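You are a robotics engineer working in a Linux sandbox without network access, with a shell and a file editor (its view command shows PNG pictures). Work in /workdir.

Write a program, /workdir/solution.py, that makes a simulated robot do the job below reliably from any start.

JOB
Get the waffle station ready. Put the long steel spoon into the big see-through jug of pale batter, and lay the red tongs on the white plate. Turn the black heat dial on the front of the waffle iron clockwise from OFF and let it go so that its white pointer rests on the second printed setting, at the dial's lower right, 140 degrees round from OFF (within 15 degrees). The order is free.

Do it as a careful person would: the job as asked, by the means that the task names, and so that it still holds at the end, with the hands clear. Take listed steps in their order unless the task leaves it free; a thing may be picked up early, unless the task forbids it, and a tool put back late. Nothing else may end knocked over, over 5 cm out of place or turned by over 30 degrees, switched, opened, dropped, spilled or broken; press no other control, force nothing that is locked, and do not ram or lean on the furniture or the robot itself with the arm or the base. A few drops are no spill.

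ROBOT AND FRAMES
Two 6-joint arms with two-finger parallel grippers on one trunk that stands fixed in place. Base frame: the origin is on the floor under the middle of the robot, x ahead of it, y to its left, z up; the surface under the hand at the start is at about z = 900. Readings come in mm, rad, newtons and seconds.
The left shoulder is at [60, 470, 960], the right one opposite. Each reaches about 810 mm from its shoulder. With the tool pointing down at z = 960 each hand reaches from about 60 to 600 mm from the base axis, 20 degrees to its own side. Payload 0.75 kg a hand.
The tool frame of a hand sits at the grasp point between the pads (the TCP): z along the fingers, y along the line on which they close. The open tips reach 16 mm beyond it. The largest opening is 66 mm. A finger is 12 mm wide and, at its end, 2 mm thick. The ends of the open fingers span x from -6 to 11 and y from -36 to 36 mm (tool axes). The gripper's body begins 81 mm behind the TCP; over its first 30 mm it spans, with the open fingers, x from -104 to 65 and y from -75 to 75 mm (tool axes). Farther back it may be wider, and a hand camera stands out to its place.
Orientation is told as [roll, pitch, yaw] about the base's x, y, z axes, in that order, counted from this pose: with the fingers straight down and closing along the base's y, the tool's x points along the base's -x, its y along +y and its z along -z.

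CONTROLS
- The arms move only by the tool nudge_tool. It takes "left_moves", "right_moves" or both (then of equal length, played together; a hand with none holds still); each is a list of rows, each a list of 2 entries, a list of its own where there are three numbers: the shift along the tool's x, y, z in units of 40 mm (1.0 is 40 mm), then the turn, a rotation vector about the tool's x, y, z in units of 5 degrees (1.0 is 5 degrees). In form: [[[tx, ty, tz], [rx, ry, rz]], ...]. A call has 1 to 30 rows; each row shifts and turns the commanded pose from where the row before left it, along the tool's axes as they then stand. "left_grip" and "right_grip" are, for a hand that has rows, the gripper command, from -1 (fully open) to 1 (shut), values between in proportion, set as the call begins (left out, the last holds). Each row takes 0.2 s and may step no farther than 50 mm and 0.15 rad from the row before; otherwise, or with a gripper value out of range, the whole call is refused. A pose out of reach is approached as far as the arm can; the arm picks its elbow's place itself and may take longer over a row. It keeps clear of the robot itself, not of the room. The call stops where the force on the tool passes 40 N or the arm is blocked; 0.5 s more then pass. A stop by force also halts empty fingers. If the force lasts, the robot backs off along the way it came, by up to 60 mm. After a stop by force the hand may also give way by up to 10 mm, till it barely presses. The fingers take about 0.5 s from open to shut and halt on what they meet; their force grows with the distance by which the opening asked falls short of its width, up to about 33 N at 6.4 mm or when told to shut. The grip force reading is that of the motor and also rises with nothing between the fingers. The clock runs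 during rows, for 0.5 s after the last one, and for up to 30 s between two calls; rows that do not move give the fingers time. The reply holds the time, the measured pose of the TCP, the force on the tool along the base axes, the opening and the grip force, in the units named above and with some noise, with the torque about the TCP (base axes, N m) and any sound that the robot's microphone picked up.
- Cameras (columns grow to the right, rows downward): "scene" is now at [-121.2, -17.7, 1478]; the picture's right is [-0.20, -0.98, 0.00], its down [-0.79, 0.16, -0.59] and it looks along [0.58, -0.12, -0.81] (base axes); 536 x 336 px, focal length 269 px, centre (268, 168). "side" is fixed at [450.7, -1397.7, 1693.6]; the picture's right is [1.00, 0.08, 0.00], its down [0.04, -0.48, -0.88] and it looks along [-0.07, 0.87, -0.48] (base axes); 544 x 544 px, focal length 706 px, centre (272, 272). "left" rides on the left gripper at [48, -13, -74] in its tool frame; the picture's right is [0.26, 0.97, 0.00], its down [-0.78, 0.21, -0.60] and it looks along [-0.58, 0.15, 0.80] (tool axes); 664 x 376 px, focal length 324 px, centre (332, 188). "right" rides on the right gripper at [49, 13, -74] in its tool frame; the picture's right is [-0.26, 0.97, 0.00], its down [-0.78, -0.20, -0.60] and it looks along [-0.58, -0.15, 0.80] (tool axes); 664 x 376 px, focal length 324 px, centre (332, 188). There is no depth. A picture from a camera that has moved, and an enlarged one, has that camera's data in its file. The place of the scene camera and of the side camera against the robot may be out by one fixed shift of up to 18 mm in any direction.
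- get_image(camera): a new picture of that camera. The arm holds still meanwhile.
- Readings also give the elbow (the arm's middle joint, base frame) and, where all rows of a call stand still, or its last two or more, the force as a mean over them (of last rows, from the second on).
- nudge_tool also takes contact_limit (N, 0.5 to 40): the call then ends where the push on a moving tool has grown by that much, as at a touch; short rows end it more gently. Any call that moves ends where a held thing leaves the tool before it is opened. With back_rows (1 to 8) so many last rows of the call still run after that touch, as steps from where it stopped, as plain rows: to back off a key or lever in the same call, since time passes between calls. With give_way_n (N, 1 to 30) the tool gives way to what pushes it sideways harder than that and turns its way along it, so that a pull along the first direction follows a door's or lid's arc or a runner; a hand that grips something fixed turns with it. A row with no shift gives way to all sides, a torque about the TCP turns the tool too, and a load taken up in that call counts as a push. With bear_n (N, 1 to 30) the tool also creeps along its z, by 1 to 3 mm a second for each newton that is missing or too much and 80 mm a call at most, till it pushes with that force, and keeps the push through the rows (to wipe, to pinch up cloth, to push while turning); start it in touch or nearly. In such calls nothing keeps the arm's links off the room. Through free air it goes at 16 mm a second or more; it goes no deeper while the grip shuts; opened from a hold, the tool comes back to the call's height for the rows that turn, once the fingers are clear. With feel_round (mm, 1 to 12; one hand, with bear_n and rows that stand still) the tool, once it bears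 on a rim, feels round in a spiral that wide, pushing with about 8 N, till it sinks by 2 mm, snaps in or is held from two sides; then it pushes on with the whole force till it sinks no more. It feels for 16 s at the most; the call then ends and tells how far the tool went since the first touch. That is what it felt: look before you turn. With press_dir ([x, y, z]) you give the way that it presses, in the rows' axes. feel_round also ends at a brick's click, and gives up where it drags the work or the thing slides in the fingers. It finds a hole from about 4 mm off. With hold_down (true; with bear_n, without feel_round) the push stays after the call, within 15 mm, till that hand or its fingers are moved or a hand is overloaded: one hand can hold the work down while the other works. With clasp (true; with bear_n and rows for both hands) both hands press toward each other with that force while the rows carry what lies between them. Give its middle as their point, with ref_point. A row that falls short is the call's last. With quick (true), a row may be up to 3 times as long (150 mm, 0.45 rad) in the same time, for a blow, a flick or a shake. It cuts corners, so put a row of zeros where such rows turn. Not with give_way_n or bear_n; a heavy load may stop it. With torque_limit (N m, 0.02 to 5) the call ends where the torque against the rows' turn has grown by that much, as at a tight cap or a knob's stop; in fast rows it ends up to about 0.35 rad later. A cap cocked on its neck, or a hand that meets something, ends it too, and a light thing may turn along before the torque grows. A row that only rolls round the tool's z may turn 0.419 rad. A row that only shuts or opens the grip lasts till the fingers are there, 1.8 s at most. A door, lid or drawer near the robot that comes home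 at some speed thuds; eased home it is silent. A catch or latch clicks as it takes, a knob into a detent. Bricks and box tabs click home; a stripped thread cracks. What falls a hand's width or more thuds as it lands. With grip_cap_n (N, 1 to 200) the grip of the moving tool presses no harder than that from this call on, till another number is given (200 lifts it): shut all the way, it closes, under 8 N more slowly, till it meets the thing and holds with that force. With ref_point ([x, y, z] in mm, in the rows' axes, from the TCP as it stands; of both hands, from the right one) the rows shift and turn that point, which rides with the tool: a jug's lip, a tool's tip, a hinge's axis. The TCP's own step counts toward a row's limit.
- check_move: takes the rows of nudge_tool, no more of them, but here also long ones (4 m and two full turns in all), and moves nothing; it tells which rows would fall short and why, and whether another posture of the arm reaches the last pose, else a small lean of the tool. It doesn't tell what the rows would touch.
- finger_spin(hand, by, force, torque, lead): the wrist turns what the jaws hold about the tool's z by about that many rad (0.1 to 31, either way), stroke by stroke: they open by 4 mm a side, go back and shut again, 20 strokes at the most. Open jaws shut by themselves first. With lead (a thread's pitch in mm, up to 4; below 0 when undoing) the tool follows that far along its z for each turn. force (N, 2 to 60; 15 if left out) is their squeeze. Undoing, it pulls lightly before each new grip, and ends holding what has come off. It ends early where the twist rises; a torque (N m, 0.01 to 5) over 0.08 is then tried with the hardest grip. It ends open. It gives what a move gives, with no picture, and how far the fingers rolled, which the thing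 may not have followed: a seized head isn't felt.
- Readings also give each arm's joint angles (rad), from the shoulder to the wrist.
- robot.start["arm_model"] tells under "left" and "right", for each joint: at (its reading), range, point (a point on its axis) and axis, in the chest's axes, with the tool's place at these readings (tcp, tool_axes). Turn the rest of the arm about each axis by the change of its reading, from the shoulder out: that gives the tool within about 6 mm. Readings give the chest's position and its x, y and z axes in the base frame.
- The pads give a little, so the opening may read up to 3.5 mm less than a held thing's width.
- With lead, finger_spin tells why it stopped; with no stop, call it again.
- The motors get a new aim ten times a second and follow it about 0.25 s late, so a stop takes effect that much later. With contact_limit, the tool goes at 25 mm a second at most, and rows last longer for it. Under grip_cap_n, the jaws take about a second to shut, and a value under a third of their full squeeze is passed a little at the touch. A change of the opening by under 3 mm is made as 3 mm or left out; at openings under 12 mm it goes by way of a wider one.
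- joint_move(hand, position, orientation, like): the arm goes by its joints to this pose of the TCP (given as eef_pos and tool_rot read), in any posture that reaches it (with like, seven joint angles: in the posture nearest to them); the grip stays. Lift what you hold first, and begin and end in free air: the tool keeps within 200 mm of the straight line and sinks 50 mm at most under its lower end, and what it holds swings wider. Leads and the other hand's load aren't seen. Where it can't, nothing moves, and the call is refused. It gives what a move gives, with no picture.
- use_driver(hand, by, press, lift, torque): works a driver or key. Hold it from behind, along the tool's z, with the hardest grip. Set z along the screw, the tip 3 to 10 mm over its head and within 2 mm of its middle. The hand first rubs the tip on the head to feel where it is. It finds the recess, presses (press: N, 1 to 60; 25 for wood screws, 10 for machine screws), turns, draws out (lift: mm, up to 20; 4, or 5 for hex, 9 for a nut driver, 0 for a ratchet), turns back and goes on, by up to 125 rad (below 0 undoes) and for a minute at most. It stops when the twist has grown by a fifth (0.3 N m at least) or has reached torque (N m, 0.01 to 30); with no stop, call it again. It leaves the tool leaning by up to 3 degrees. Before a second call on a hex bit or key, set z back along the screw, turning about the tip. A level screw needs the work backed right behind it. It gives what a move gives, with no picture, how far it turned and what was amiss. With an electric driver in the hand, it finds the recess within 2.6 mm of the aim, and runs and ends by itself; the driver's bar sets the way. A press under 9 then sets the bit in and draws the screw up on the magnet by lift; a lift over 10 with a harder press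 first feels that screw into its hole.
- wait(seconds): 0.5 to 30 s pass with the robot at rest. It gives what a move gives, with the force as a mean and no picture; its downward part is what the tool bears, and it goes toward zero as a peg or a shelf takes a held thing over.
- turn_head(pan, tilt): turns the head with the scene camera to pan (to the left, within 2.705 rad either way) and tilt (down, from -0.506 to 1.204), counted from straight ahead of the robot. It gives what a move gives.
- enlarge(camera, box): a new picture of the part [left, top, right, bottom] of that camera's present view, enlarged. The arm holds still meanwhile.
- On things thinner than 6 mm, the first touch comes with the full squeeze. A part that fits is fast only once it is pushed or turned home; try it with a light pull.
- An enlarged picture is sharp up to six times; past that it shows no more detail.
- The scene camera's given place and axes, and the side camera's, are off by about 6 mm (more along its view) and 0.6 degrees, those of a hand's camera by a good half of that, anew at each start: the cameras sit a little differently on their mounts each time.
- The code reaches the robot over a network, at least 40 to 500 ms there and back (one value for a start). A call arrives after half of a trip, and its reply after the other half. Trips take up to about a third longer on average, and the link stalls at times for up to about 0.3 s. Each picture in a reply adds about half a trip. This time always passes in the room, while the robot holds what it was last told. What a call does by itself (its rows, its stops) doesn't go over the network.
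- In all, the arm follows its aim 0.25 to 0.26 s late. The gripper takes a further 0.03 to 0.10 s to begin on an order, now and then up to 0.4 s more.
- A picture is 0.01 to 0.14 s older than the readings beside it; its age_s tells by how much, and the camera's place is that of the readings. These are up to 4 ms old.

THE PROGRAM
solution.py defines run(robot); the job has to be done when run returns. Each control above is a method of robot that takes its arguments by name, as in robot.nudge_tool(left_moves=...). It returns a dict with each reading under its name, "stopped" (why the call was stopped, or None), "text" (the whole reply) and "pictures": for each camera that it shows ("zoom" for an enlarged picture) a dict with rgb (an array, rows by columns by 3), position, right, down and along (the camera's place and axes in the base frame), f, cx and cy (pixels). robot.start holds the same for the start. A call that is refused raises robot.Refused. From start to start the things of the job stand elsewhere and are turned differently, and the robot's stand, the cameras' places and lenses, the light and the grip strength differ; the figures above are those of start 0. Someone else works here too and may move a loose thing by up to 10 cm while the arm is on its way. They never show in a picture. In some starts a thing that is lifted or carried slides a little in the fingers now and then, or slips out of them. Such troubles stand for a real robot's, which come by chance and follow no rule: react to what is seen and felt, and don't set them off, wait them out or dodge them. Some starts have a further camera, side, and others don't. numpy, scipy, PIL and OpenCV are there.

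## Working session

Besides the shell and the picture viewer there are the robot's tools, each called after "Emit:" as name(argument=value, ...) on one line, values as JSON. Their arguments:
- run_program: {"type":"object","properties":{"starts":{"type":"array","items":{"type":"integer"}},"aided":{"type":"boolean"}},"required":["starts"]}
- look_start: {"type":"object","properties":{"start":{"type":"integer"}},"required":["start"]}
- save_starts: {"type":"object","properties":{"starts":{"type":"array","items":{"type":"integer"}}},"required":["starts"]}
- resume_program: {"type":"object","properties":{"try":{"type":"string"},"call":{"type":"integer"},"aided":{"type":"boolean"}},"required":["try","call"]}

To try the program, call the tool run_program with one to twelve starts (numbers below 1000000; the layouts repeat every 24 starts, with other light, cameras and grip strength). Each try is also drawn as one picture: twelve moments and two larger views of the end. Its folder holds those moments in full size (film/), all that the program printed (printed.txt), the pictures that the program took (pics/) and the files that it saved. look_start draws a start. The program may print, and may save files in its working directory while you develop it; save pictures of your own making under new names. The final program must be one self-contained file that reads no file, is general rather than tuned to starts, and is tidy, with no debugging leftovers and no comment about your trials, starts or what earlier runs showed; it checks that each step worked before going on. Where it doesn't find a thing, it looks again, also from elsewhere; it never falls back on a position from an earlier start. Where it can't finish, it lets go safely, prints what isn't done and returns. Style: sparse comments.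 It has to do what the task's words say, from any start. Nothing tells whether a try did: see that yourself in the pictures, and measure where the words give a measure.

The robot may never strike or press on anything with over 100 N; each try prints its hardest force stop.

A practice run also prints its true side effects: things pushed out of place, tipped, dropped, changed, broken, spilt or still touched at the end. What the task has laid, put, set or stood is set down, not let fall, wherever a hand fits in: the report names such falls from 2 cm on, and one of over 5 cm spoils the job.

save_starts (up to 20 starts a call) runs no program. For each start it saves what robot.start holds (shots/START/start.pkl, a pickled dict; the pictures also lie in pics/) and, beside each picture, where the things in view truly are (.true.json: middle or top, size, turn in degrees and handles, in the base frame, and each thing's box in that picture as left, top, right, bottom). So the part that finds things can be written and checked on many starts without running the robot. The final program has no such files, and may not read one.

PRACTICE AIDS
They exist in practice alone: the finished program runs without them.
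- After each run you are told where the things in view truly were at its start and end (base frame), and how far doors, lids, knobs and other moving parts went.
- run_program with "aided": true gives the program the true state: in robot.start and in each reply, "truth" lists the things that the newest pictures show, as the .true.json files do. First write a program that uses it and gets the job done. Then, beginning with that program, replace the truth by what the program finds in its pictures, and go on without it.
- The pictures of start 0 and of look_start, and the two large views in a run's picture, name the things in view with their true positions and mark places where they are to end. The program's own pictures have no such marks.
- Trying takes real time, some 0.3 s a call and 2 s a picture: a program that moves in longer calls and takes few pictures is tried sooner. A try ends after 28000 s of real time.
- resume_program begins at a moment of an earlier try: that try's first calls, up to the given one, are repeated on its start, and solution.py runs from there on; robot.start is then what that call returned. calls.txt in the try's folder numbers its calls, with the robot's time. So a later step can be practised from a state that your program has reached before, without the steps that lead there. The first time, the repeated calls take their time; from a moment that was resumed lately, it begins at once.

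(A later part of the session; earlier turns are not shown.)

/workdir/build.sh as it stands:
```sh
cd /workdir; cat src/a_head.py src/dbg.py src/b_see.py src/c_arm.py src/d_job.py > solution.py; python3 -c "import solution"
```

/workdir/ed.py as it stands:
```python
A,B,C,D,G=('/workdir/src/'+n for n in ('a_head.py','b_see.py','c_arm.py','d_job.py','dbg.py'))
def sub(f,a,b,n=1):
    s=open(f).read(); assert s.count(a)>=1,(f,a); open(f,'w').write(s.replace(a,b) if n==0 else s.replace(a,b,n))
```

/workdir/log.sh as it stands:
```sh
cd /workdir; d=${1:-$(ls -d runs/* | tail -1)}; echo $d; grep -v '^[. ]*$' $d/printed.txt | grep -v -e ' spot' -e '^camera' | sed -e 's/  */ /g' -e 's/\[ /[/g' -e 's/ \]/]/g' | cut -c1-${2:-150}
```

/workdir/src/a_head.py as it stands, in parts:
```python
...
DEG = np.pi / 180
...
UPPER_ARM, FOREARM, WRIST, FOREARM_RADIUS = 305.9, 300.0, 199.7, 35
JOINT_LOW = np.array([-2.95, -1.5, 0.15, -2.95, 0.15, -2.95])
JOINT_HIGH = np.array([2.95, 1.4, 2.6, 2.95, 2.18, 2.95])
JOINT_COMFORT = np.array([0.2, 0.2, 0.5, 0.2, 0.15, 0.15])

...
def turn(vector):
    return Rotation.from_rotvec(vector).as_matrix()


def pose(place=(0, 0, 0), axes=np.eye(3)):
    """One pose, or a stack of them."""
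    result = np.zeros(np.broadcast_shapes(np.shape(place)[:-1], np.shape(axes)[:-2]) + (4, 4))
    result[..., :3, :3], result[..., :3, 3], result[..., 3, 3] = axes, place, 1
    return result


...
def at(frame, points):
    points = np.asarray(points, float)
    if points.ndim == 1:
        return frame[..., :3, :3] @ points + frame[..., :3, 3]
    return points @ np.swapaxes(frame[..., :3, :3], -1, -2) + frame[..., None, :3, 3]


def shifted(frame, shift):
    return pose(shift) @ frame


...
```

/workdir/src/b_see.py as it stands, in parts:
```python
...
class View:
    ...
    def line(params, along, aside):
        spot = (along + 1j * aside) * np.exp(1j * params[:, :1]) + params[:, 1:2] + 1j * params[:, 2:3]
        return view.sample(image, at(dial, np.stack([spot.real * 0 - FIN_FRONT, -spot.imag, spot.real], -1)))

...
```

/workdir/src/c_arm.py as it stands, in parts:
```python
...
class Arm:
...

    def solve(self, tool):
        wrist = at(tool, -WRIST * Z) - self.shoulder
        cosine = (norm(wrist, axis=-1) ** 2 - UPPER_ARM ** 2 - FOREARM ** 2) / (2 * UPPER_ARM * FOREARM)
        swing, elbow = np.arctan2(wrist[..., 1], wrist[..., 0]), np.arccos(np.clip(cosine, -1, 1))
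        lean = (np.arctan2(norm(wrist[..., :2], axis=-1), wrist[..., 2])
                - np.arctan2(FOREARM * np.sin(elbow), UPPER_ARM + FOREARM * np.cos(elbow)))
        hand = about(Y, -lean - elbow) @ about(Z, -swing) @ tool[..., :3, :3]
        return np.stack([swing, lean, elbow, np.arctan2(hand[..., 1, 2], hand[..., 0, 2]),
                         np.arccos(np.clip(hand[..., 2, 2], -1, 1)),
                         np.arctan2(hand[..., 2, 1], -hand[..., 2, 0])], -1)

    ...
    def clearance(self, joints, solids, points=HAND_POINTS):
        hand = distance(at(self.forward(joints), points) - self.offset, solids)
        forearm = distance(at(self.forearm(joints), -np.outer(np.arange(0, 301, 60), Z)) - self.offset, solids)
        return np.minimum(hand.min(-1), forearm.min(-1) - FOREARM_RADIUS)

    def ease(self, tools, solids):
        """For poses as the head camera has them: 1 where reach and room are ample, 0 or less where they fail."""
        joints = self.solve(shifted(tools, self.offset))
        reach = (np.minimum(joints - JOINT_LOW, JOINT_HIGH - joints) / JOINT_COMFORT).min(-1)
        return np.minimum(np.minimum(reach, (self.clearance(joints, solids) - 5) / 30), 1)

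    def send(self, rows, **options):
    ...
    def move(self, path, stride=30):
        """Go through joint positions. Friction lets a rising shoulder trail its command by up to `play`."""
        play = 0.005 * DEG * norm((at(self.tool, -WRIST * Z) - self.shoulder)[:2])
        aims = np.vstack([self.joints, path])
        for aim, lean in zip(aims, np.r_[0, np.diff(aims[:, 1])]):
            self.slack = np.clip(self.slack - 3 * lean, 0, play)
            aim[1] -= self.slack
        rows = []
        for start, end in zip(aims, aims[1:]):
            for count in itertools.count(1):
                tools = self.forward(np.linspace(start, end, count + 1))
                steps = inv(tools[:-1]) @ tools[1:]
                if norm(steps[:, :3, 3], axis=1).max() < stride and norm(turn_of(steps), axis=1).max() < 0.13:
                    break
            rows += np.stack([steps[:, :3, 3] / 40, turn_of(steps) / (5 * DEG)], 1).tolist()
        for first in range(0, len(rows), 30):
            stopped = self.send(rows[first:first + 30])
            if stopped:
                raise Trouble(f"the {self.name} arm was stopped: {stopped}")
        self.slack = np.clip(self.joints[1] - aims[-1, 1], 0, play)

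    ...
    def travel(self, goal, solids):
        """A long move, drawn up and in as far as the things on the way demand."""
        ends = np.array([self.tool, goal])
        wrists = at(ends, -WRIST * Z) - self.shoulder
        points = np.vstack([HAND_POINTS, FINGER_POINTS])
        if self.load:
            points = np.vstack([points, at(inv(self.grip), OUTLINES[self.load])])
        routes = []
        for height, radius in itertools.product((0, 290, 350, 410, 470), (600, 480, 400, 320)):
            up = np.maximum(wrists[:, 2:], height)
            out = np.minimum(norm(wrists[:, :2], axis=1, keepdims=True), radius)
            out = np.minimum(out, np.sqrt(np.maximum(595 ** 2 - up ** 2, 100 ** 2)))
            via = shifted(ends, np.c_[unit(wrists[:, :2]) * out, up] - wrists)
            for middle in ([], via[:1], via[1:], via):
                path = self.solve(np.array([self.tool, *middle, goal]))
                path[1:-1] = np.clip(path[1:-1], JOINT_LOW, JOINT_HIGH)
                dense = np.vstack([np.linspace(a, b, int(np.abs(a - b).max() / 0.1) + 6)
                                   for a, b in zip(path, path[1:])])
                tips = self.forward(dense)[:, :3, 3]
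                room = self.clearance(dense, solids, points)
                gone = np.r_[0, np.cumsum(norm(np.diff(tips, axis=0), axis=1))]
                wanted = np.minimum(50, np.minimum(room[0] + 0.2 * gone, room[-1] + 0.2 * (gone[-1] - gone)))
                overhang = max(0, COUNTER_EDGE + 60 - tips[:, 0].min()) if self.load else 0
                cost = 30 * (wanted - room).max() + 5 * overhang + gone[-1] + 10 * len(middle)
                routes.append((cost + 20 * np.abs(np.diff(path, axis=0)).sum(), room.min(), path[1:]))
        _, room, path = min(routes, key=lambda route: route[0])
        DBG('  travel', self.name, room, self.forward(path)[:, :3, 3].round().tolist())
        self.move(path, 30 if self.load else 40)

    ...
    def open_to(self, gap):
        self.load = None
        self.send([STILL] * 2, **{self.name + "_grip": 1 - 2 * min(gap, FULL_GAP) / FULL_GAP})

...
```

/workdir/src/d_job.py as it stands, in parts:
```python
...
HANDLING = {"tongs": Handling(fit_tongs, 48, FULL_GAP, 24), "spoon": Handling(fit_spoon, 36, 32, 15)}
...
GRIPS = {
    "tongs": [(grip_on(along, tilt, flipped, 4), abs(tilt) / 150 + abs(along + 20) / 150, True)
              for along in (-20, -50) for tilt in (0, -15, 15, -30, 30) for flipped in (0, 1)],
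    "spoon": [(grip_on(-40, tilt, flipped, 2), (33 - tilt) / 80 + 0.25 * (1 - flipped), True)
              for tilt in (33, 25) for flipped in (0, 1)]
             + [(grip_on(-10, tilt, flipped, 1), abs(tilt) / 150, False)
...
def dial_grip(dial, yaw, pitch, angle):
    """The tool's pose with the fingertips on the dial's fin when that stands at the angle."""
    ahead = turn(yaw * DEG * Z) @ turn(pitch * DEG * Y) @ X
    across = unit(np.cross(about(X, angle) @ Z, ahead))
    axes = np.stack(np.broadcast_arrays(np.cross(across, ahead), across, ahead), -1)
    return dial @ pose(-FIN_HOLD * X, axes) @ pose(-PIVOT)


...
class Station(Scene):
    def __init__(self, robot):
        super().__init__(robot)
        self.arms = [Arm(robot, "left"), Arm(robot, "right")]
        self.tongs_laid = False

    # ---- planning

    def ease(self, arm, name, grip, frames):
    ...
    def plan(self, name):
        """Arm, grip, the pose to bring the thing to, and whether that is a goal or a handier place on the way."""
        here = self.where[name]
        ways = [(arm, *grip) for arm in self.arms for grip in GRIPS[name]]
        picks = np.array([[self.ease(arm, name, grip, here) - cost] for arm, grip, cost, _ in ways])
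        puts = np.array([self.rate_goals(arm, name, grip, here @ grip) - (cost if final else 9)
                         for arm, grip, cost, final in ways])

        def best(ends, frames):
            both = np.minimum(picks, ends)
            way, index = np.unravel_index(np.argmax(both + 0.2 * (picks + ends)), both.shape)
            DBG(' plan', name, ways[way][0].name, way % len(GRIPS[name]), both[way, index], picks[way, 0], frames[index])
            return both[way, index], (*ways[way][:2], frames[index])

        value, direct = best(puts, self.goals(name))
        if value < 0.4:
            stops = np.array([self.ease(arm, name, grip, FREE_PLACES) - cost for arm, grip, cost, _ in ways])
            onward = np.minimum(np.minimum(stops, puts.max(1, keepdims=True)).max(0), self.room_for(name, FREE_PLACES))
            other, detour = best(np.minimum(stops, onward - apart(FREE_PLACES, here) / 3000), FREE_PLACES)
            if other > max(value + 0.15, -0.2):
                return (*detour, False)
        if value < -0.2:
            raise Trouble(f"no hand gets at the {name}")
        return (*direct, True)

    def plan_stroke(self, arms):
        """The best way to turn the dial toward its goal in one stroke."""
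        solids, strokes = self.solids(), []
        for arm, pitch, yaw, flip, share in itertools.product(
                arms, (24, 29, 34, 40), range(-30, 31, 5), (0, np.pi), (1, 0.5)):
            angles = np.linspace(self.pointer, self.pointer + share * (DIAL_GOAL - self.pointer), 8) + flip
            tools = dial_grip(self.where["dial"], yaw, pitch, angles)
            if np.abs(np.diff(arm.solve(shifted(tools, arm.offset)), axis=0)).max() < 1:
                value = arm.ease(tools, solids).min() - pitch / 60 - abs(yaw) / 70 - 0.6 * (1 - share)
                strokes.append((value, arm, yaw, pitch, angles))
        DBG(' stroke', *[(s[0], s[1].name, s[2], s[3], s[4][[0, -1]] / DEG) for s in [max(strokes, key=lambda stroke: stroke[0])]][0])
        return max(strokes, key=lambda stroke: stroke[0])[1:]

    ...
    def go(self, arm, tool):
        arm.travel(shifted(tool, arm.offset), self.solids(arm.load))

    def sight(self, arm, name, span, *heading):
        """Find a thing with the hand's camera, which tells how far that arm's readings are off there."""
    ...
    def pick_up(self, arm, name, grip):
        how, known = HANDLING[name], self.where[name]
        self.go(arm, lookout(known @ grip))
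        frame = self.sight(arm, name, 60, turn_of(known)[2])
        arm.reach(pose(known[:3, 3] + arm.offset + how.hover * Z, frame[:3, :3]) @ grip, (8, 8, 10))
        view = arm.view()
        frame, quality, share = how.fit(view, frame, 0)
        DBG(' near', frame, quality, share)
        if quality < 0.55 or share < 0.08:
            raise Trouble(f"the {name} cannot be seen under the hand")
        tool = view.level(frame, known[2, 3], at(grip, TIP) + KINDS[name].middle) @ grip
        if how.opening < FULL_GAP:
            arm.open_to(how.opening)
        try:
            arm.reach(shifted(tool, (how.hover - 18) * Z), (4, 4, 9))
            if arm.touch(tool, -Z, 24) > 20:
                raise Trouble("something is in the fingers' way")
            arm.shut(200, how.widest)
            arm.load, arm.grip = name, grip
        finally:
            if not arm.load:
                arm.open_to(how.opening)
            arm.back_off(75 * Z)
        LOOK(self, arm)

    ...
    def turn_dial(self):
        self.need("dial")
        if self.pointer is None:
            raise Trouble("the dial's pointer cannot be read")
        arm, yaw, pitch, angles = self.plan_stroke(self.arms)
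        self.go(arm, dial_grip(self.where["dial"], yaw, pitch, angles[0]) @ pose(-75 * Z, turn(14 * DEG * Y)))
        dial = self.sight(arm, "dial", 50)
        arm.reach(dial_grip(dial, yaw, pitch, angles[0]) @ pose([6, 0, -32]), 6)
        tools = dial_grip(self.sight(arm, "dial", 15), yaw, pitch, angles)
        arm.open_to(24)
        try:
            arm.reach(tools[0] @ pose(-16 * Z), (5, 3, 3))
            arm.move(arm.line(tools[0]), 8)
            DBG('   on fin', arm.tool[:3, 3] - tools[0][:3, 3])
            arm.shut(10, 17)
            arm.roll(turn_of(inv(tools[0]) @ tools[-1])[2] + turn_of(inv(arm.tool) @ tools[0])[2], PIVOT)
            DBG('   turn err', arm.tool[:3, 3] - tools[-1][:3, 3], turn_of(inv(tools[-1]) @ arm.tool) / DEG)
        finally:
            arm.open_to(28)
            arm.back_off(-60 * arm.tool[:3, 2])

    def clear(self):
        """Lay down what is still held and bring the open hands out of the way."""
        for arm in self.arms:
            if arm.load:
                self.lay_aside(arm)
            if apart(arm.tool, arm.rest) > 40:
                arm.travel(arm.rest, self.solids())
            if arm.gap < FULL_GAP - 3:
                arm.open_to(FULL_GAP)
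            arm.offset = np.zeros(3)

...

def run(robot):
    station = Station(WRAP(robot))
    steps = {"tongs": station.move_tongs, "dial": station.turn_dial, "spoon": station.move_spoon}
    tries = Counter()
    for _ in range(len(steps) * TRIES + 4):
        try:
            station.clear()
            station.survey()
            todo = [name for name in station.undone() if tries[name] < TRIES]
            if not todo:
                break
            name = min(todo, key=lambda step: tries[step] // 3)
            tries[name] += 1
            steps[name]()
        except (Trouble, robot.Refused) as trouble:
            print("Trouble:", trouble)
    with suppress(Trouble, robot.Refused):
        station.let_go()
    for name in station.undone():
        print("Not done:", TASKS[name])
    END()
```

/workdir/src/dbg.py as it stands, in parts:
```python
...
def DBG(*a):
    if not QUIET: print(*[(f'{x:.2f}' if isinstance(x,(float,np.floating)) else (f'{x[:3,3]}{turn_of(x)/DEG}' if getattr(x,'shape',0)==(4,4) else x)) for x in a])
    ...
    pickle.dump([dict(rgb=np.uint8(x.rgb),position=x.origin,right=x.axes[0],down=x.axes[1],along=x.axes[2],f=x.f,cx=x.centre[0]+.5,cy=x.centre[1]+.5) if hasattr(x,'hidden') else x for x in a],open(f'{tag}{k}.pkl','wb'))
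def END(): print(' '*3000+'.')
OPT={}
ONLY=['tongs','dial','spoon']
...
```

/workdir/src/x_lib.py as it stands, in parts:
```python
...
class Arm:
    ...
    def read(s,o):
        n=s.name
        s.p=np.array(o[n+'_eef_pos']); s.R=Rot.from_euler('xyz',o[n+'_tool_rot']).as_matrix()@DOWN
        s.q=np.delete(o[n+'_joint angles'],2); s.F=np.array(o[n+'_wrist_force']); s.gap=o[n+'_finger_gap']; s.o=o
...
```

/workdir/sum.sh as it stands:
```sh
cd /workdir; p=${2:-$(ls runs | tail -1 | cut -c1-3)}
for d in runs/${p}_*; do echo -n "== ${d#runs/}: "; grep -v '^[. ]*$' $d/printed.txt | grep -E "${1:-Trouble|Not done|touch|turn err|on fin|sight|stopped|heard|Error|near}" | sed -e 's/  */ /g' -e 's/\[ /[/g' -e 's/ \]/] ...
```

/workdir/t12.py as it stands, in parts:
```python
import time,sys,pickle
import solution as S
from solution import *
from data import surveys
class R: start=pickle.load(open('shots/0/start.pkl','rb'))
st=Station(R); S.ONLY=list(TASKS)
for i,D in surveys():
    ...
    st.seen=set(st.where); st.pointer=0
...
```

View /workdir/v/a.png

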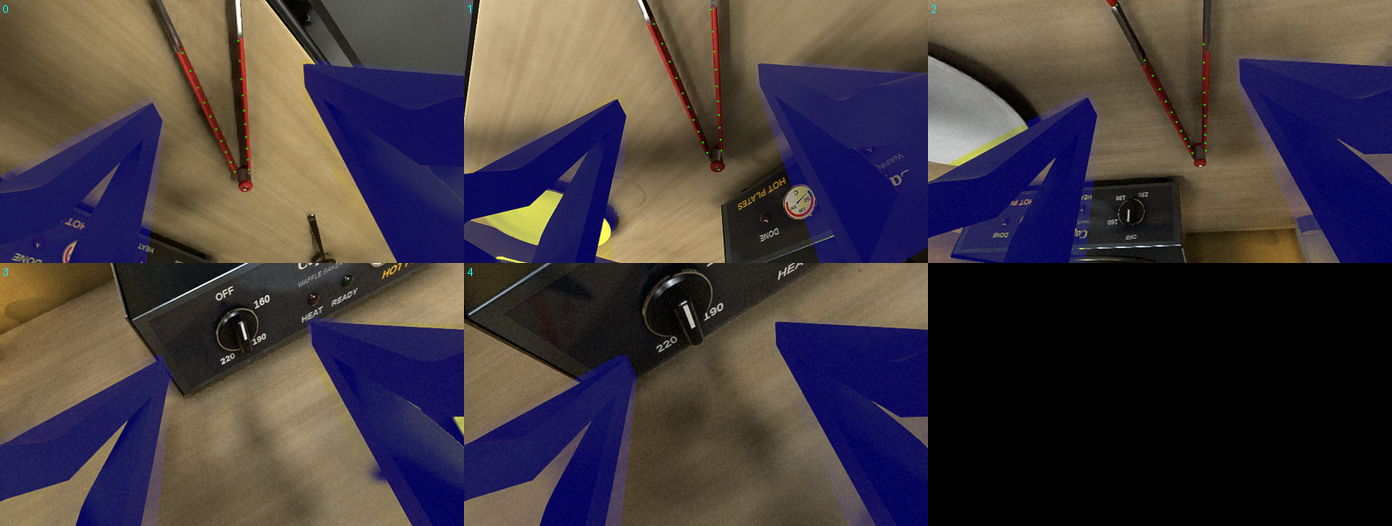

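```bash
cd /workdir && python3 - <<'E'
from ed import *
sub(A,"JOINT_COMFORT = np.array([0.2, 0.2, 0.5, 0.2, 0.15, 0.15])","JOINT_COMFORT = np.array([0.2, 0.2, 0.3, 0.2, 0.15, 0.15])")
sub(C,'''        joints = self.solve(shifted(tools, self.offset))
        reach = (np.minimum(joints - JOINT_LOW, JOINT_HIGH - joints) / JOINT_COMFORT).min(-1)
        return np.minimum(np.minimum(reach, (self.clearance(joints, solids) - 5) / 30), 1)
''','''        tools = shifted(tools, self.offset)
        joints = self.solve(tools)
        ranges = (np.minimum(joints - JOINT_LOW, JOINT_HIGH - joints) / JOINT_COMFORT).min(-1)
        stretch = (UPPER_ARM + FOREARM - 10 - norm(self.wrist(tools), axis=-1)) / 35
        return np.minimum(np.min([ranges, stretch, (self.clearance(joints, solids) - 5) / 30], 0), 1)
''')
sub(C,'''    def solve(self, tool):
        wrist = at(tool, -WRIST * Z) - self.shoulder
''','''    def wrist(self, tool):
        return at(tool, -WRIST * Z) - self.shoulder

    def solve(self, tool):
        wrist = self.wrist(tool)
''')
sub(C,"norm((at(self.tool, -WRIST * Z) - self.shoulder)[:2])","norm(self.wrist(self.tool)[:2])")
sub(C,"wrists = at(ends, -WRIST * Z) - self.shoulder","wrists = self.wrist(ends)")
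sub(D,'''        self.tongs_laid = False

''','''        self.tongs_laid = False
        self.way, self.failures = None, Counter()

''')
sub(D,'''        ways = [(arm, *grip) for arm in self.arms for grip in GRIPS[name]]
''','''        ways = [(arm, grip, cost + 0.12 * self.failures[arm, id(grip)], final)
                for arm in self.arms for grip, cost, final in GRIPS[name]]
''')
sub(D,'''        how, known = HANDLING[name], self.where[name]
''','''        how, known, self.way = HANDLING[name], self.where[name], (arm, id(grip))
''')
sub(D,"strokes.append((value, arm,","strokes.append((value - 0.2 * self.failures[arm, \"dial\"], arm,")
s=open(D).read(); i=s.index("        self.go(arm, dial_grip(self.where"); j=s.index("            DBG('   on fin'")
open(D,'w').write(s[:i]+'''        self.way = arm, "dial"
        self.go(arm, dial_grip(self.where["dial"], yaw, pitch, angles[0]) @ pose(-80 * Z, turn(14 * DEG * Y)))
        dial = self.sight(arm, "dial", 50)
        arm, yaw, pitch, angles = self.plan_stroke([arm])
        self.go(arm, pose(self.where["dial"][:3, 3], dial_grip(dial, yaw, pitch, angles[0])[:3, :3]) @ pose([13, 0, -68]))
        tools = dial_grip(self.sight(arm, "dial", 20), yaw, pitch, angles)
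        arm.open_to(24)
        try:
            for gap in (28, 20):
                arm.move(arm.line(tools[0] @ pose(-gap * Z)), 12)
            arm.reach(tools[0] @ pose(-12 * Z), (5, 4, 4))
            arm.move(arm.line(tools[0]), 8)
'''+s[j:])
sub(D,'''            print("Trouble:", trouble)
''','''            print("Trouble:", trouble)
            station.failures[station.way] += 1
''')
sub(D,'''        """Lay down what is still held and bring the open hands out of the way."""
''','''        """Lay down what is still held and bring the open hands out of the way."""
        self.way = None
''')
sub(G,"def END(): print(' '*3000+'.')","def END(): print(' '*3000+'.')\nimport atexit")
sub(D,'''def run(robot):
''','''def run(robot):
    try:
        run_(robot)
    except Exception:
        import traceback; print(traceback.format_exc()); END()
def run_(robot):
''')
E
bash build.sh; python3 t12.py | sort -n | grep -v camera
```

```text
0 [539. -19.] t [-0.18 l y0 p34 140] r g2 0.84 [0.40 l y-5 p29 140] l g1 0.89
1 [539.  31.] t [0.16 l y-25 p29 140] r g1 0.97 [0.44 l y0 p29 140] l g1 0.94
2 [589.  81.] t [-0.18 l y0 p34 140] r g7 -0.47 l g4 0.80 [0.12 l y-20 p29 140] l g1 0.92
3 [539.  31.] t [-0.17 l y-20 p34 70] r g3 0.74 [0.44 l y0 p29 140] l g1 0.60
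4 [539. -19.] t [0.15 l y-5 p29 70] r g1 0.96 [0.40 l y-5 p29 140] l g3 0.80
5 [539.  31.] t [0.30 l y-15 p29 140] r g1 0.97 [0.44 l y0 p29 140] l g3 0.39 l g4 0.92
6 [539. -19.] t [-0.00 l y-30 p29 140] r g0 0.96 [0.40 l y-5 p29 140] l g1 -0.17 l g5 0.86
7 [539.  31.] d [0.12 l y-10 p34 140] l g8 0.74 [-0.23 l y-25 p34 70] l g1 0.93
8 [589. -19.] t [0.05 l y-30 p29 140] r g1 0.97 [0.23 l y-20 p29 140] l g1 0.86
9 [539.  81.] t [-0.18 l y0 p34 140] r g8 -0.04 l g3 0.88 [-0.18 l y0 p34 140] l g1 0.93
10 [539.  31.] t [-0.08 l y-30 p29 140] r g3 0.82 [0.44 l y0 p29 140] l g1 0.96
11 [539.  81.] t [0.22 l y0 p29 70] r g8 0.52 [0.44 l y0 p29 140] l g3 0.42
12 [539. -19.] t [-0.14 l y-5 p34 140] r g0 0.93 [0.40 l y-5 p29 140] l g1 -0.17 l g4 0.94
13 [539.  31.] t [-0.06 l y-25 p34 140] r g0 0.94 [0.44 l y0 p29 140] l g1 0.93
14 [539. -19.] t [0.25 r y0 p34 140] r g1 0.95 [0.40 l y-5 p29 140] l g3 -0.27 l g6 0.83
15 [539.  31.] t [-0.11 l y0 p34 140] r g4 0.81 [0.44 l y0 p29 140] l g3 0.38 l g6 0.83
16 [539. -19.] t [-0.15 l y-30 p34 140] r g3 0.82 [0.40 l y-5 p29 140] l g3 0.72
17 [539. -69.] t [-0.10 r y10 p34 140] r g3 0.81 [0.19 r y-10 p34 140] l g1 0.91
18 [539.  31.] t [-0.14 l y-15 p34 70] r g1 0.95 [0.44 l y0 p29 140] l g1 0.92
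19 [539. -69.] t [-0.22 r y0 p40 140] r g1 0.32 l g18 0.59 [0.18 r y0 p34 140] l g3 0.59
20 [539.  31.] t [0.44 l y0 p29 140] r g0 0.94 [0.44 l y0 p29 140] l g1 0.92
21 [589. -19.] t [0.23 l y-20 p29 140] r g0 0.97 [0.23 l y-20 p29 140] l g1 0.91
22 [539.  31.] t [0.44 l y0 p29 140] r g1 0.96 [0.44 l y0 p29 140] l g3 0.79
23 [539. -19.] t [0.03 l y-5 p34 140] r g7 0.73 [0.40 l y-5 p29 140] l g3 0.06 l g4 0.94
```

Emit:
run_program(starts=[1,5,7,14,17,19], aided=true)

```text
start 1: the program ran to its end; ended at 443 s after 272 calls; force stops 0; side effects: dessert spoon on the floor; picture: runs/019_start1/film.png
truly, at the start (base frame, mm): spoon middle [390.0, 195.0, 909.0], turned 66.0 degrees; batter jug middle [592.0, 273.0, 973.0], turned 17.0 degrees; tongs middle [300.0, -151.0, 915.0], turned -123.0 degrees; side plate middle [361.0, -463.0, 910.0], turned -11.0 degrees; waffle heat dial middle [532.0, 31.0, 964.0], turned to 0.0 degrees (shut 0.0, open 210.0); blender speed dial middle [650.0, 721.0, 1066.0], turned to 0.0 degrees (shut 0.0, open 120.0)
truly, at the end (base frame, mm): spoon middle [110.0, 669.0, 9.0], turned 106.0 degrees; batter jug middle [592.0, 273.0, 973.0], turned 17.0 degrees; tongs middle [351.0, -487.0, 932.0], turned -180.0 degrees; side plate middle [361.0, -463.0, 910.0], turned -11.0 degrees; waffle heat dial middle [532.0, 31.0, 964.0], turned to 141.0 degrees (shut 0.0, open 210.0)
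truly, parts that move: waffle heat dial turns from 0 (shut) to 210 (open) degrees: 0 at the start, 0 to 161.4 on the way, 141 at the end; blender speed dial turns from 0 (shut) to 120 (open) degrees: 0 at the start, 0 to 0 on the way, 0 at the end; top counter unit drawer slides from 0 (shut) to 475 (open) mm: 0 at the start, 0 to 0 on the way, 0 at the end; second counter unit drawer slides from 0 (shut) to 475 (open) mm: 0 at the start, 0 to 0 on the way, 0 at the end; waffle iron lid turns from 0 (shut) to 86 (open) degrees: -0 at the start, -0 to -0 on the way, -0 at the end
                                                                                                                                                                                                                                                                                                                                                                                                                                                                                                                                                                                                                                                                                                                                                                                                                                                                                                                                                                                                                                                                                                                                                                                                                                                                                                                                                                                                                                                                                                                                                                                                                                                                                                                                                                                                                                                                                     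                                                                                                                                                                                                                                                                                                                                                                                                                                                                                                                                                                                                                                                                                                             .

start 5: the program ran to its end; ended at 318 s after 167 calls; force stops 0; side effects: none; picture: runs/019_start5/film.png
truly, at the start (base frame, mm): spoon middle [333.0, 164.0, 909.0], turned -179.0 degrees; batter jug middle [517.0, 303.0, 973.0], turned -163.0 degrees; tongs middle [339.0, -90.0, 915.0], turned -61.0 degrees; side plate middle [445.0, -447.0, 910.0], turned -4.0 degrees; waffle heat dial middle [532.0, 31.0, 964.0], turned to 0.0 degrees (shut 0.0, open 210.0)
truly, at the end (base frame, mm): spoon middle [557.0, 296.0, 993.0], turned 154.0 degrees; batter jug middle [517.0, 303.0, 973.0], turned -163.0 degrees; tongs middle [452.0, -464.0, 933.0], turned -113.0 degrees; side plate middle [445.0, -447.0, 910.0], turned -4.0 degrees; waffle heat dial middle [532.0, 31.0, 964.0], turned to 148.0 degrees (shut 0.0, open 210.0)
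truly, parts that move: waffle heat dial turns from 0 (shut) to 210 (open) degrees: 0 at the start, 0 to 148 on the way, 148 at the end; top counter unit drawer slides from 0 (shut) to 475 (open) mm: 0 at the start, 0 to 0 on the way, 0 at the end; waffle iron lid turns from 0 (shut) to 86 (open) degrees: -0 at the start, -0 to -0 on the way, -0 at the end; second counter unit drawer slides from 0 (shut) to 475 (open) mm: 0 at the start, 0 to 0 on the way, 0 at the end; blender speed dial turns from 0 (shut) to 120 (open) degrees: 0 at the start, 0 to 0 on the way, 0 at the end
                                                                                                                                                                                                                                                                                                                                                                                                                                                                                                                                                                                                                                                                                                                                                                                                                                                                                                                                                                                                                                                                                                                                                                                                                                                                                                                                                                                                                                                                                                                                                                                                                                                                                                                                                                                                                                                                                       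                                                                                                                                                                                                                                                                                                                                                                                                                                                                                                                                                                                                                                                                                                           .

start 7: the program ran to its end; ended at 208 s after 106 calls; force stops 0; side effects: none; picture: runs/019_start7/film.png
truly, at the start (base frame, mm): spoon middle [305.0, 378.0, 909.0], turned 71.0 degrees; batter jug middle [583.0, 437.0, 973.0], turned -43.0 degrees; tongs middle [386.0, 177.0, 915.0], turned -12.0 degrees; side plate middle [384.0, -67.0, 910.0], turned -157.0 degrees; waffle heat dial middle [532.0, 31.0, 964.0], turned to 0.0 degrees (shut 0.0, open 210.0)
truly, at the end (base frame, mm): spoon middle [600.0, 434.0, 995.0], turned 157.0 degrees; batter jug middle [585.0, 435.0, 973.0], turned -45.0 degrees; tongs middle [403.0, -70.0, 932.0], turned -65.0 degrees; side plate middle [384.0, -68.0, 910.0], turned -158.0 degrees; waffle heat dial middle [532.0, 31.0, 964.0], turned to 142.5 degrees (shut 0.0, open 210.0)
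truly, parts that move: waffle heat dial turns from 0 (shut) to 210 (open) degrees: 0 at the start, 0 to 142.5 on the way, 142.5 at the end; top counter unit drawer slides from 0 (shut) to 475 (open) mm: 0 at the start, 0 to 0 on the way, 0 at the end; waffle iron lid turns from 0 (shut) to 86 (open) degrees: -0 at the start, -0 to -0 on the way, -0 at the end; second counter unit drawer slides from 0 (shut) to 475 (open) mm: 0 at the start, 0 to 0 on the way, 0 at the end; blender speed dial turns from 0 (shut) to 120 (open) degrees: 0 at the start, 0 to 0 on the way, 0 at the end; frothing disc turns from 0 (shut) to 360 (open) degrees: 0 at the start, 0 to 0 on the way, 0 at the end; blender hood turns from 0 (shut) to 98 (open) degrees: -0 at the start, -0 to -0 on the way, -0 at the end; pulse key slides from 0 (shut) to 2 (open) mm: -0 at the start, -0 to -0 on the way, -0 at the end
                                                                                                                                                                                                                                                                                                                                                                                                                                                                                                                                                                                                                                                                                                                                                                                                                                                                                                                                                                                                                                                                                                                                                                                                                                                                                                                                                                                                                                                                                                                                                         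                                                                                                                                                                                                                                                                                                                                                                                                                                                                                                                                                                                                                                                                                                                                                                                                                                                                                                                                                                                                                                         .

start 14: the program ran to its end; ended at 248 s after 156 calls; force stops 0; side effects: none; picture: runs/019_start14/film.png
truly, at the start (base frame, mm): spoon middle [347.0, 174.0, 909.0], turned 160.0 degrees; batter jug middle [537.0, 153.0, 973.0], turned -79.0 degrees; tongs middle [367.0, -154.0, 915.0], turned 141.0 degrees; side plate middle [360.0, -507.0, 910.0], turned -151.0 degrees; waffle heat dial middle [532.0, -19.0, 964.0], turned to 0.0 degrees (shut 0.0, open 210.0); blender speed dial middle [650.0, 671.0, 1066.0], turned to 0.0 degrees (shut 0.0, open 120.0)
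truly, at the end (base frame, mm): spoon middle [549.0, 162.0, 990.0], turned 159.0 degrees; batter jug middle [537.0, 153.0, 973.0], turned -79.0 degrees; tongs middle [341.0, -491.0, 933.0], turned 92.0 degrees; side plate middle [360.0, -507.0, 910.0], turned -151.0 degrees; waffle heat dial middle [532.0, -19.0, 964.0], turned to 141.5 degrees (shut 0.0, open 210.0); blender speed dial middle [650.0, 671.0, 1066.0], turned to 0.0 degrees (shut 0.0, open 120.0)
truly, parts that move: waffle heat dial turns from 0 (shut) to 210 (open) degrees: 0 at the start, 0 to 141.5 on the way, 141.5 at the end; blender speed dial turns from 0 (shut) to 120 (open) degrees: 0 at the start, 0 to 0 on the way, 0 at the end; top counter unit drawer slides from 0 (shut) to 475 (open) mm: 0 at the start, 0 to 0 on the way, 0 at the end; waffle iron lid turns from 0 (shut) to 86 (open) degrees: -0 at the start, -0 to -0 on the way, -0 at the end; second counter unit drawer slides from 0 (shut) to 475 (open) mm: 0 at the start, 0 to 0 on the way, 0 at the end
                                                                                                                                                                                                                                                                                                                                                                                                                                                                                                                                                                                                                                                                                                                                                                                                                                                                                                                                                                                                                                                                                                                                                                                                                                                                                                                                                                                             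                                                                                                                                                                                                                                                                                                                                                                                                                                                                                                                                                                                                                                                                                                                                                                                                                                                                                                                                                                                                                                                                                                                                                                                                     .

start 17: the program ran to its end; ended at 375 s after 208 calls; force stops 0; side effects: none; picture: runs/019_start17/film.png
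truly, at the start (base frame, mm): spoon middle [339.0, 196.0, 909.0], turned -4.0 degrees; batter jug middle [570.0, 252.0, 973.0], turned -129.0 degrees; tongs middle [342.0, 2.0, 915.0], turned -172.0 degrees; side plate middle [348.0, -241.0, 910.0], turned 11.0 degrees; waffle heat dial middle [532.0, -69.0, 964.0], turned to 0.0 degrees (shut 0.0, open 210.0); blender speed dial middle [650.0, 621.0, 1066.0], turned to 0.0 degrees (shut 0.0, open 120.0); pulse key middle [655.0, 691.0, 1059.0], slid to -0.0 (shut 0.0, open 2.0)
truly, at the end (base frame, mm): spoon middle [601.0, 247.0, 993.0], turned 147.0 degrees; batter jug middle [571.0, 251.0, 973.0], turned -130.0 degrees; tongs middle [326.0, -234.0, 932.0], turned 90.0 degrees; side plate middle [348.0, -241.0, 910.0], turned 12.0 degrees; waffle heat dial middle [532.0, -69.0, 964.0], turned to 12.3 degrees (shut 0.0, open 210.0); blender speed dial middle [650.0, 621.0, 1066.0], turned to 0.0 degrees (shut 0.0, open 120.0)
truly, parts that move: waffle heat dial turns from 0 (shut) to 210 (open) degrees: 0 at the start, 0 to 28.7 on the way, 12.3 at the end; blender speed dial turns from 0 (shut) to 120 (open) degrees: 0 at the start, 0 to 0 on the way, 0 at the end; pulse key slides from 0 (shut) to 2 (open) mm: -0 at the start, -0 to -0 on the way, -0 at the end; top counter unit drawer slides from 0 (shut) to 475 (open) mm: 0 at the start, 0 to 0 on the way, 0 at the end; second counter unit drawer slides from 0 (shut) to 475 (open) mm: 0 at the start, 0 to 0 on the way, 0 at the end; waffle iron lid turns from 0 (shut) to 86 (open) degrees: -0 at the start, -0 to -0 on the way, -0 at the end; frothing disc turns from 0 (shut) to 360 (open) degrees: 0 at the start, 0 to 0 on the way, 0 at the end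; blender hood turns from 0 (shut) to 98 (open) degrees: -0 at the start, -0 to -0 on the way, -0 at the end
                                                                                                                                                                                                                                                                                                                                                                                                                                                                                                                                                                                                                                                                                                                                                                                                                                                                                                                                                                                                                                                                                                                                                                                                                                                                                                                                                                                                                                                                                                                                                                                                                                                                                                                                                                                                                                                                                                                                                                                                                                                                                                                                                                                                                                                                                                                                                                                   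                                                                                                                                                                                                               .

start 19: the program ran to its end; ended at 242 s after 160 calls; force stops 1, the hardest at 40 N; side effects: none; picture: runs/019_start19/film.png
truly, at the start (base frame, mm): spoon middle [337.0, 185.0, 909.0], turned 89.0 degrees; batter jug middle [577.0, 313.0, 973.0], turned 50.0 degrees; tongs middle [431.0, -113.0, 915.0], turned -82.0 degrees; side plate middle [313.0, -396.0, 910.0], turned 164.0 degrees; waffle heat dial middle [532.0, -69.0, 964.0], turned to 0.0 degrees (shut 0.0, open 210.0); blender speed dial middle [650.0, 621.0, 1066.0], turned to 0.0 degrees (shut 0.0, open 120.0); pulse key middle [655.0, 691.0, 1059.0], slid to -0.0 (shut 0.0, open 2.0)
truly, at the end (base frame, mm): spoon middle [582.0, 286.0, 991.0], turned 150.0 degrees; batter jug middle [577.0, 313.0, 973.0], turned 49.0 degrees; tongs middle [332.0, -400.0, 932.0], turned -107.0 degrees; side plate middle [313.0, -396.0, 910.0], turned 164.0 degrees; waffle heat dial middle [532.0, -69.0, 964.0], turned to 136.1 degrees (shut 0.0, open 210.0); blender speed dial middle [650.0, 621.0, 1066.0], turned to 0.0 degrees (shut 0.0, open 120.0)
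truly, parts that move: waffle heat dial turns from 0 (shut) to 210 (open) degrees: 0 at the start, 0 to 136.1 on the way, 136.1 at the end; blender speed dial turns from 0 (shut) to 120 (open) degrees: 0 at the start, 0 to 0 on the way, 0 at the end; pulse key slides from 0 (shut) to 2 (open) mm: -0 at the start, -0 to -0 on the way, -0 at the end; top counter unit drawer slides from 0 (shut) to 475 (open) mm: 0 at the start, 0 to 0 on the way, 0 at the end; waffle iron lid turns from 0 (shut) to 86 (open) degrees: -0 at the start, -0 to -0 on the way, -0 at the end; second counter unit drawer slides from 0 (shut) to 475 (open) mm: 0 at the start, 0 to 0 on the way, 0 at the end; frothing disc turns from 0 (shut) to 360 (open) degrees: 0 at the start, 0 to 0 on the way, 0 at the end; blender hood turns from 0 (shut) to 98 (open) degrees: -0 at the start, -0 to -0 on the way, -0 at the end
                                                                                                                                                                                                                                                                                                                                                                                                                                                                                                                                                                                                                                                                                                                                                                                                                                                                                                                                                                                                                                                                                                                                                                                                                                                                                                                                                                                                                                                                                                                                                         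                                                                                                                                                                                                                                                                                                                                                                                                                                                                                                                                                                                                                                                                                                                                                                                                                                                                                                                                                                                                                                         .
```

```bash
cd /workdir && bash sum.sh
```

```text
== 019_start1:  tongs 1.00; n 1.00; T-4.3; plate 0.99; T-1.2; dial 0.64; dial 0.55; on fin [0. -0.4 -3.]; turn err [2.7 -1.6 2.2] [0.1 0.2 -1.1]; dial 0.55; dial 0.55; on fin [-0.5 -1.3 0.6]; turn err [-0.1 -6.1 1.8] [0.6 -0. 0.3]; jug 0.44; spoon 0.84; n 0.92; T-6.1; #104 t186.5 l 9 {} [352.5 150.3 938.4] F [3. -6. 2.] gap 0.00 15.70 stopped in row 5 (left hand): the held thing left the tool; the comman 141.00;Trouble: the spoon slipped out of the fingers; jug 0.42; spoon 0.98; n 0.94; T-5.2;Trouble: the spoon slipped out of the fingers; #128 t239.7 l 2 {'_grip': -1.0} [234.3 556.7 1173.4] F [1. 3. -5.] gap 65.80 0.10 141.00 heard: thud; jug 0.57; spoon 0.17;Trouble: the hand's camera does not find the spoon; spoon 0.79; n 0.75; T-12.8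;Trouble: the fingers found no proper hold; spoon 0.66; n 0.68; T-26.3;Trouble: the fingers found no proper hold; jug 0.39; spoon 0.79; n 0.69; T-29.7;Trouble: the fingers found no proper hold;Not done: spoon in the jug;
== 019_start14:  tongs 1.00; n 0.97; T-1.7; plate 0.72; T-0.9; dial 0.91; dial 0.45; on fin [-0.6 -1.3 -3.7]; #57 t82.7 r 20 {} [503.3 -12.7 962.6] F [2. 6. 3.] gap 0.00 21.70 stopped in row 14 (right hand): the held thing left the tool; the comm 19.80; turn err [-5.2 7.4 -1.8] [-0.2 -1.2 -54.]; dial 0.36; dial 0.36; on fin [-1.8 -1. -0.9]; turn err [-0.2 -2.4 -4.6] [0.4 -0.2 -0.3]; spoon 0.94; n 0.86; T2.2; T-1.1; jug 0.59; spoon 0.95; n 0.82; T2.; T-7.7;
== 019_start17:  tongs 1.00; n 1.00; T-3.3; plate 0.89; T-1.7; dial 0.64; dial 0.36; on fin [-0.9 -2.6 -3.]; #61 t102.5 r 20 {} [504.7 -58.4 953.1] F [0. 1. 0.] gap 0.00 23.50 stopped in row 9 (right hand): the held thing left the tool; the comma 0.20; turn err [-5.4 8.1 -6.2] [0. -1.2 -79.9]; dial 0.55; dial 0.36; on fin [-1.4 -1.2 -4.3]; #82 t144.2 r 19 {} [503.6 -60.2 953.1] F [-5. -8. -2.] gap 0.00 1.10 stopped in row 8 (right hand): the held thing left the tool; the comma 0.00; turn err [-6. 6.1 -6.1] [-0. -0.7 -78.3]; dial 0.55; dial 0.45; on fin [0.2 -1.1 -1.7]; #103 t186.7 r 19 {} [506.4 -56.8 960.2] F [0. 3. 1.] gap 0.00 23.20 stopped in row 13 (right hand): the held thing left the tool; the comm 28.60; turn err [-3.4 9.2 1.4] [0.2 -1.3 -51.5]; jug 0.52; spoon 0.85; n 0.94; T0.1; T-1.7; dial 0.36; dial 0.36; on fin [-2. -0.2 -4.1]; #158 t287.9 r 15 {} [503.6 -58.2 955.] F [-6. -11. -2.] gap 0.00 0.60 stopped in row 4 (right hand): the held thing left the tool; the comma 19.00; turn err [-6.1 7.5 -5.2] [0.3 -0.9 -81.7]; dial 0.36; dial 0.36; on fin [0.4 -0.8 -4.7]; #177 t325.2 r 16 {} [504.1 -59.9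 949.] F [1. 3. 1.] gap 0.00 11.90 stopped in row 6 (right hand): the held thing left the tool; the comma 0.00; turn err [-5.7 6.3 -10.9] [-0.3 -0.4 -74.9]; dial 0.45; dial 0.36; on fin [-1.6 -0. -4.]; #196 t361.8 r 16 {} [503.6 -58.6 954.1] F [4. 11. 3.] gap 0.00 3.40 stopped in row 5 (right hand): the held thing left the tool; the comma 12.80; turn err [-5.8 7. -6.3] [0.2 -0.7 -89.7];Not done: dial on its second setting;
== 019_start19:  tongs 0.96; n 0.90; #19 t23.5 l 1 {} [414.4 -84.4 930.1] F [-5. 7. -2.] gap 66.00 0.10 stopped in row 1 (left hand): the force on the tool passed its limit a 0.00 stops so far: 1, the harde;Trouble: the left arm was stopped: stopped in row 1 (left hand): the force on the tool passed its limit at 40 N (the readings are from after the stop); the commanded pose; tongs 0.96; n 0.95; T1.7; T-0.4; tongs 0.97; n 0.00;Trouble: the tongs cannot be seen under the hand; dial 0.64; dial 0.64; on fin [-0.3 -0.7 -0.7]; turn err [1.7 3.8 6.6] [0.6 -1.1 -2.]; jug 0.45; spoon 0.92; n 0.93; T2.1; T-1.9; tongs 0.97; n 1.00; T-3.; plate 0.99; T-2.;
== 019_start5:  tongs 0.97; n 0.38;Trouble: the tongs cannot be seen under the hand; tongs 0.91; n 0.92; T-7.6; plate 0.84; T-0.3; dial 0.55; dial 0.45; on fin [0.1 -0.8 -0.7]; turn err [-0.5 -2.9 -2.8] [0.7 -0.3 -0.4]; spoon 0.94; n 0.90; T0.5; T0.3; jug 0.74; spoon 0.90; n 0.84; T0.2; #121 t235.6 l 30 {} [280. 124.9 1076.9] F [1. -8. 5.] gap 0.00 22.40 stopped in row 4 (left hand): the held thing left the tool; the comman 148.00;Trouble: the spoon slipped out of the fingers; jug 0.78; spoon 0.80; n 0.92; T0.4; T-2.;
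== 019_start7:  dial 0.64; dial 0.55; on fin [-3.2 -0.5 -1.8]; turn err [-1.5 -1.3 1.7] [0.1 0. -0.5]; tongs 0.96; n 0.91; T-0.7; plate 0.54; T8.6; jug 0.42; spoon 0.85; n 0.89; T-1.; T-1.9;
```

```bash
cd /workdir && bash log.sh runs/019_start1 140 | grep -E -A40 '#96 ' | grep -v -e reach -e shaft -e pointer| head -22; echo ...;  bash log.sh runs/019_start1 140 | grep -E -A12 '#121 '; echo; bash log.sh runs/019_start5 140 | grep -E -A12 '#117 '; ls runs/019_start1 runs/019_start1/film; grep -h -A1 "'cap_n': 200" runs/019*/printed.txt | grep -o 'gap [0-9. ]*' | cut -d' ' -f2,3 | tr '\n' ';'
```

```text
 #96 t172.9 l 2 {'_grip': 0.03} [347.6 142.2 943.] F [-0. -0. 3.] gap 30.90 0.00 141.00
 #97 t173.9 l 1 {} [352.1 148.1 928.8] F [10. -19. -0.] gap 30.90 0.20 141.00
 #98 t175.5 l 4 {'ear_n': 5.0} [352.9 147.3 923.6] F [7. -13. 2.] gap 30.90 0.00 141.00
 #99 t177.2 l 4 {'ear_n': 5.0} [353. 147.7 916.9] F [4. -7. 5.] gap 30.90 0.10 141.00
 #100 t178.8 l 4 {'ear_n': 5.0} [353.8 147. 910.3] F [2. -4. 6.] gap 30.90 0.00 141.00
 #101 t180.4 l 4 {'ear_n': 5.0} [354.1 146.9 907.7] F [2. -9. 14.] gap 31.70 1.20 141.00
 #102 t182.0 l 4 {'ear_n': 5.0} [353.9 147. 907.7] F [0. -3. 8.] gap 31.20 0.30 141.00
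 touch [-0.4 -2.6 -6.1]
 #103 t184.2 l 6 {'cap_n': 200.0, '_grip': 1.0} [354.2 147.5 907.3] F [0. -3. 7.] gap 10.10 21.00 141.00
 #104 t186.5 l 9 {} [352.5 150.3 938.4] F [3. -6. 2.] gap 0.00 15.70 stopped in row 5 (left hand): the held thing left the tool; the comman 
Trouble: the spoon slipped out of the fingers
 travel left 3.67 [[269.0, 292.0, 1081.0], [240.0, 560.0, 1170.0]]
 #105 t192.3 l 24 {} [233.9 560.1 1171.9] F [1. 0. -9.] gap 0.00 16.10 141.00
 #106 t193.9 l 2 {'_grip': -1.0} [233.4 560.6 1173.2] F [3. 0. -6.] gap 65.50 0.10 141.00
 plan spoon left 3 0.84 0.90 [597.4 279.3 992.][-95.8 16.9 131.8]
 travel left 85.93 [[571.0, 289.0, 1182.0]]
 #112 t204.5 l 25 {} [570.9 292. 1176.4] F [-12. 4. -6.] gap 65.50 0.00 141.00
 sight jug 0.42 [570.2 271.6 908.][0. 0. 0.] [-5.1 -15.8 8.]
 stays jug [575.3 287.3 900.] 0.81 [572.7 286.2 901.9][0. 0. 0.]
 travel left 76.51 [[384.0, 204.0, 1189.0], [385.0, 194.0, 1050.0]]
 #115 t213.0 l 30 {} [454.7 206.2 1170.6] F [-15. 15. -14.] gap 65.50 0.00 141.00
 #116 t216.6 l 14 {} [390.4 190.2 1053.2] F [14. -19. 6.] gap 65.50 0.20 141.00
...
 #121 t223.0 l 2 {} [356.4 153.3 934.] F [1. -4. 5.] gap 31.50 0.10 141.00
 reach err [-0.6 -1.8 0.8] [0.1 -0.2 0.1]
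 #122 t224.6 l 4 {'ear_n': 5.0} [356.5 154.1 922.2] F [1. -3. 7.] gap 31.50 0.00 141.00
 #123 t226.2 l 4 {'ear_n': 5.0} [356.4 153.6 910.5] F [1. -3. 6.] gap 31.50 0.10 141.00
 #124 t227.8 l 4 {'ear_n': 5.0} [356.6 153.7 910.] F [3. -6. 12.] gap 32.00 0.70 141.00
 touch [-0.4 -1.4 -5.2]
 #125 t230.0 l 6 {'cap_n': 200.0, '_grip': 1.0} [356.1 154.3 909.4] F [-3. -0. 8.] gap 9.90 20.80 141.00
 #126 t232.6 l 9 {} [356.1 157.7 979.7] F [-1. 0. -9.] gap 1.80 20.60 141.00
Trouble: the spoon slipped out of the fingers
 travel left 44.66 [[272.0, 282.0, 1069.0], [240.0, 560.0, 1170.0]]
 #127 t238.1 l 22 {} [235. 556.7 1172.2] F [2. -1. -9.] gap 1.80 21.10 141.00
 #128 t239.7 l 2 {'_grip': -1.0} [234.3 556.7 1173.4] F [1. 3. -5.] gap 65.80 0.10 141.00 heard: thud
pointer 139.50 [0.4 0.2] 1.06

 #117 t226.5 l 4 {'ear_n': 5.0} [259.2 147.6 914.] F [-1. -4. 12.] gap 31.40 0.00 148.00
 #118 t228.2 l 4 {'ear_n': 5.0} [259.3 147.6 914.] F [-1. 2. 9.] gap 31.40 0.10 148.00
 touch [-0.4 -0.5 0.2]
 #119 t230.4 l 6 {'cap_n': 200.0, '_grip': 1.0} [259.4 147.1 914.] F [-2. 4. 7.] gap 10.00 29.30 148.00
 #120 t233.1 l 9 {} [259.1 149.5 983.2] F [0. -1. -9.] gap 10.00 28.80 148.00
 look spoon [290.2 199. 969.7] [302.0, 186.0, 979.0] [189.0, 39.0, 18.0]
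 travel left 34.00 [[277.0, 167.0, 1270.0], [527.0, 307.0, 1321.0], [527.0, 307.0, 1224.0]]
 #121 t235.6 l 30 {} [280. 124.9 1076.9] F [1. -8. 5.] gap 0.00 22.40 stopped in row 4 (left hand): the held thing left the tool; the comman
Trouble: the spoon slipped out of the fingers
 travel left 139.22 [[248.0, 228.0, 1146.0], [240.0, 560.0, 1170.0]]
 #122 t241.4 l 24 {} [236.2 562.6 1170.9] F [8. 4. 9.] gap 0.00 22.60 148.00
 #123 t243.8 l 2 {'_grip': -1.0} [235.7 563.1 1170.6] F [-1. 2. 3.] gap 65.90 0.00 148.00
pointer 147.38 [0.6 0.3] 1.07
runs/019_start1:
calls.txt
film
film.png
hand_tongs0.pkl
hand_tongs1.pkl
pics
printed.txt
solution.py

runs/019_start1/film:
00_0s.png
01_23s.png
02_47s.png
03_77s.png
04_105s.png
05_142s.png
06_173s.png
07_217s.png
08_264s.png
09_326s.png
10_386s.png
11_443s.png
11.70 21.60;11.70 21.00;10.10 21.00;0.00 15.70;9.90 20.80;1.80 20.60;0.00 16.70;30.70 0.10;0.00 16.30;32.00 0.00;0.00 16.10;32.00 0.10;11.60 28.40;11.60 27.80;6.60 28.50;6.50 28.00;9.20 28.10;9.20 28.00;11.20 30.00;11.20 29.20;9.90 29.90;9.90 30.30;12.00 31.60;12.00 31.00;10.00 33.10;9.60 32.70;11.20 32.80;11.20 33.20;11.50 28.80;11.50 29.10;5.20 29.30;5.20 28.80;10.00 29.30;10.00 28.80;10.00 29.10;10.00 29.50;11.90 32.60;11.70 33.20;9.90 32.90;9.90 33.00;
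```

```bash
cd /workdir && grep -n -E 'grip_cap' runs/019_start1/calls.txt | cut -c1-60; sed -n 104,108p runs/019_start1/calls.txt | cut -c1-200; cat > solution.py <<'E'
import numpy as np
from scipy.spatial.transform import Rotation
def run(robot):
    r=robot.start
    R=Rotation.from_euler('xyz',r['left_tool_rot']).as_matrix()@np.diag([-1,1,-1])
    up=(np.array([0,0,1])@R)
    robot.get_image(camera='left')
    for k in range(9):
        r=robot.nudge_tool(left_moves=[[list(up*6/40),[0,0,0]]]*2)
        p=robot.get_image(camera='left')
        t=[t for t in p.get('truth',[]) if t['name']=='spoon']
        print(r['time'],r['left_eef_pos'],r['left_finger_gap'],r['left_gripper_force'],r['stopped'],t and (t[0]['centre'],t[0]['size']))
E
```

```text
104 182.0 s nudge_tool
105 184.2 s nudge_tool
106 186.5 s nudge_tool
107 192.3 s nudge_tool
108 193.9 s nudge_tool
```

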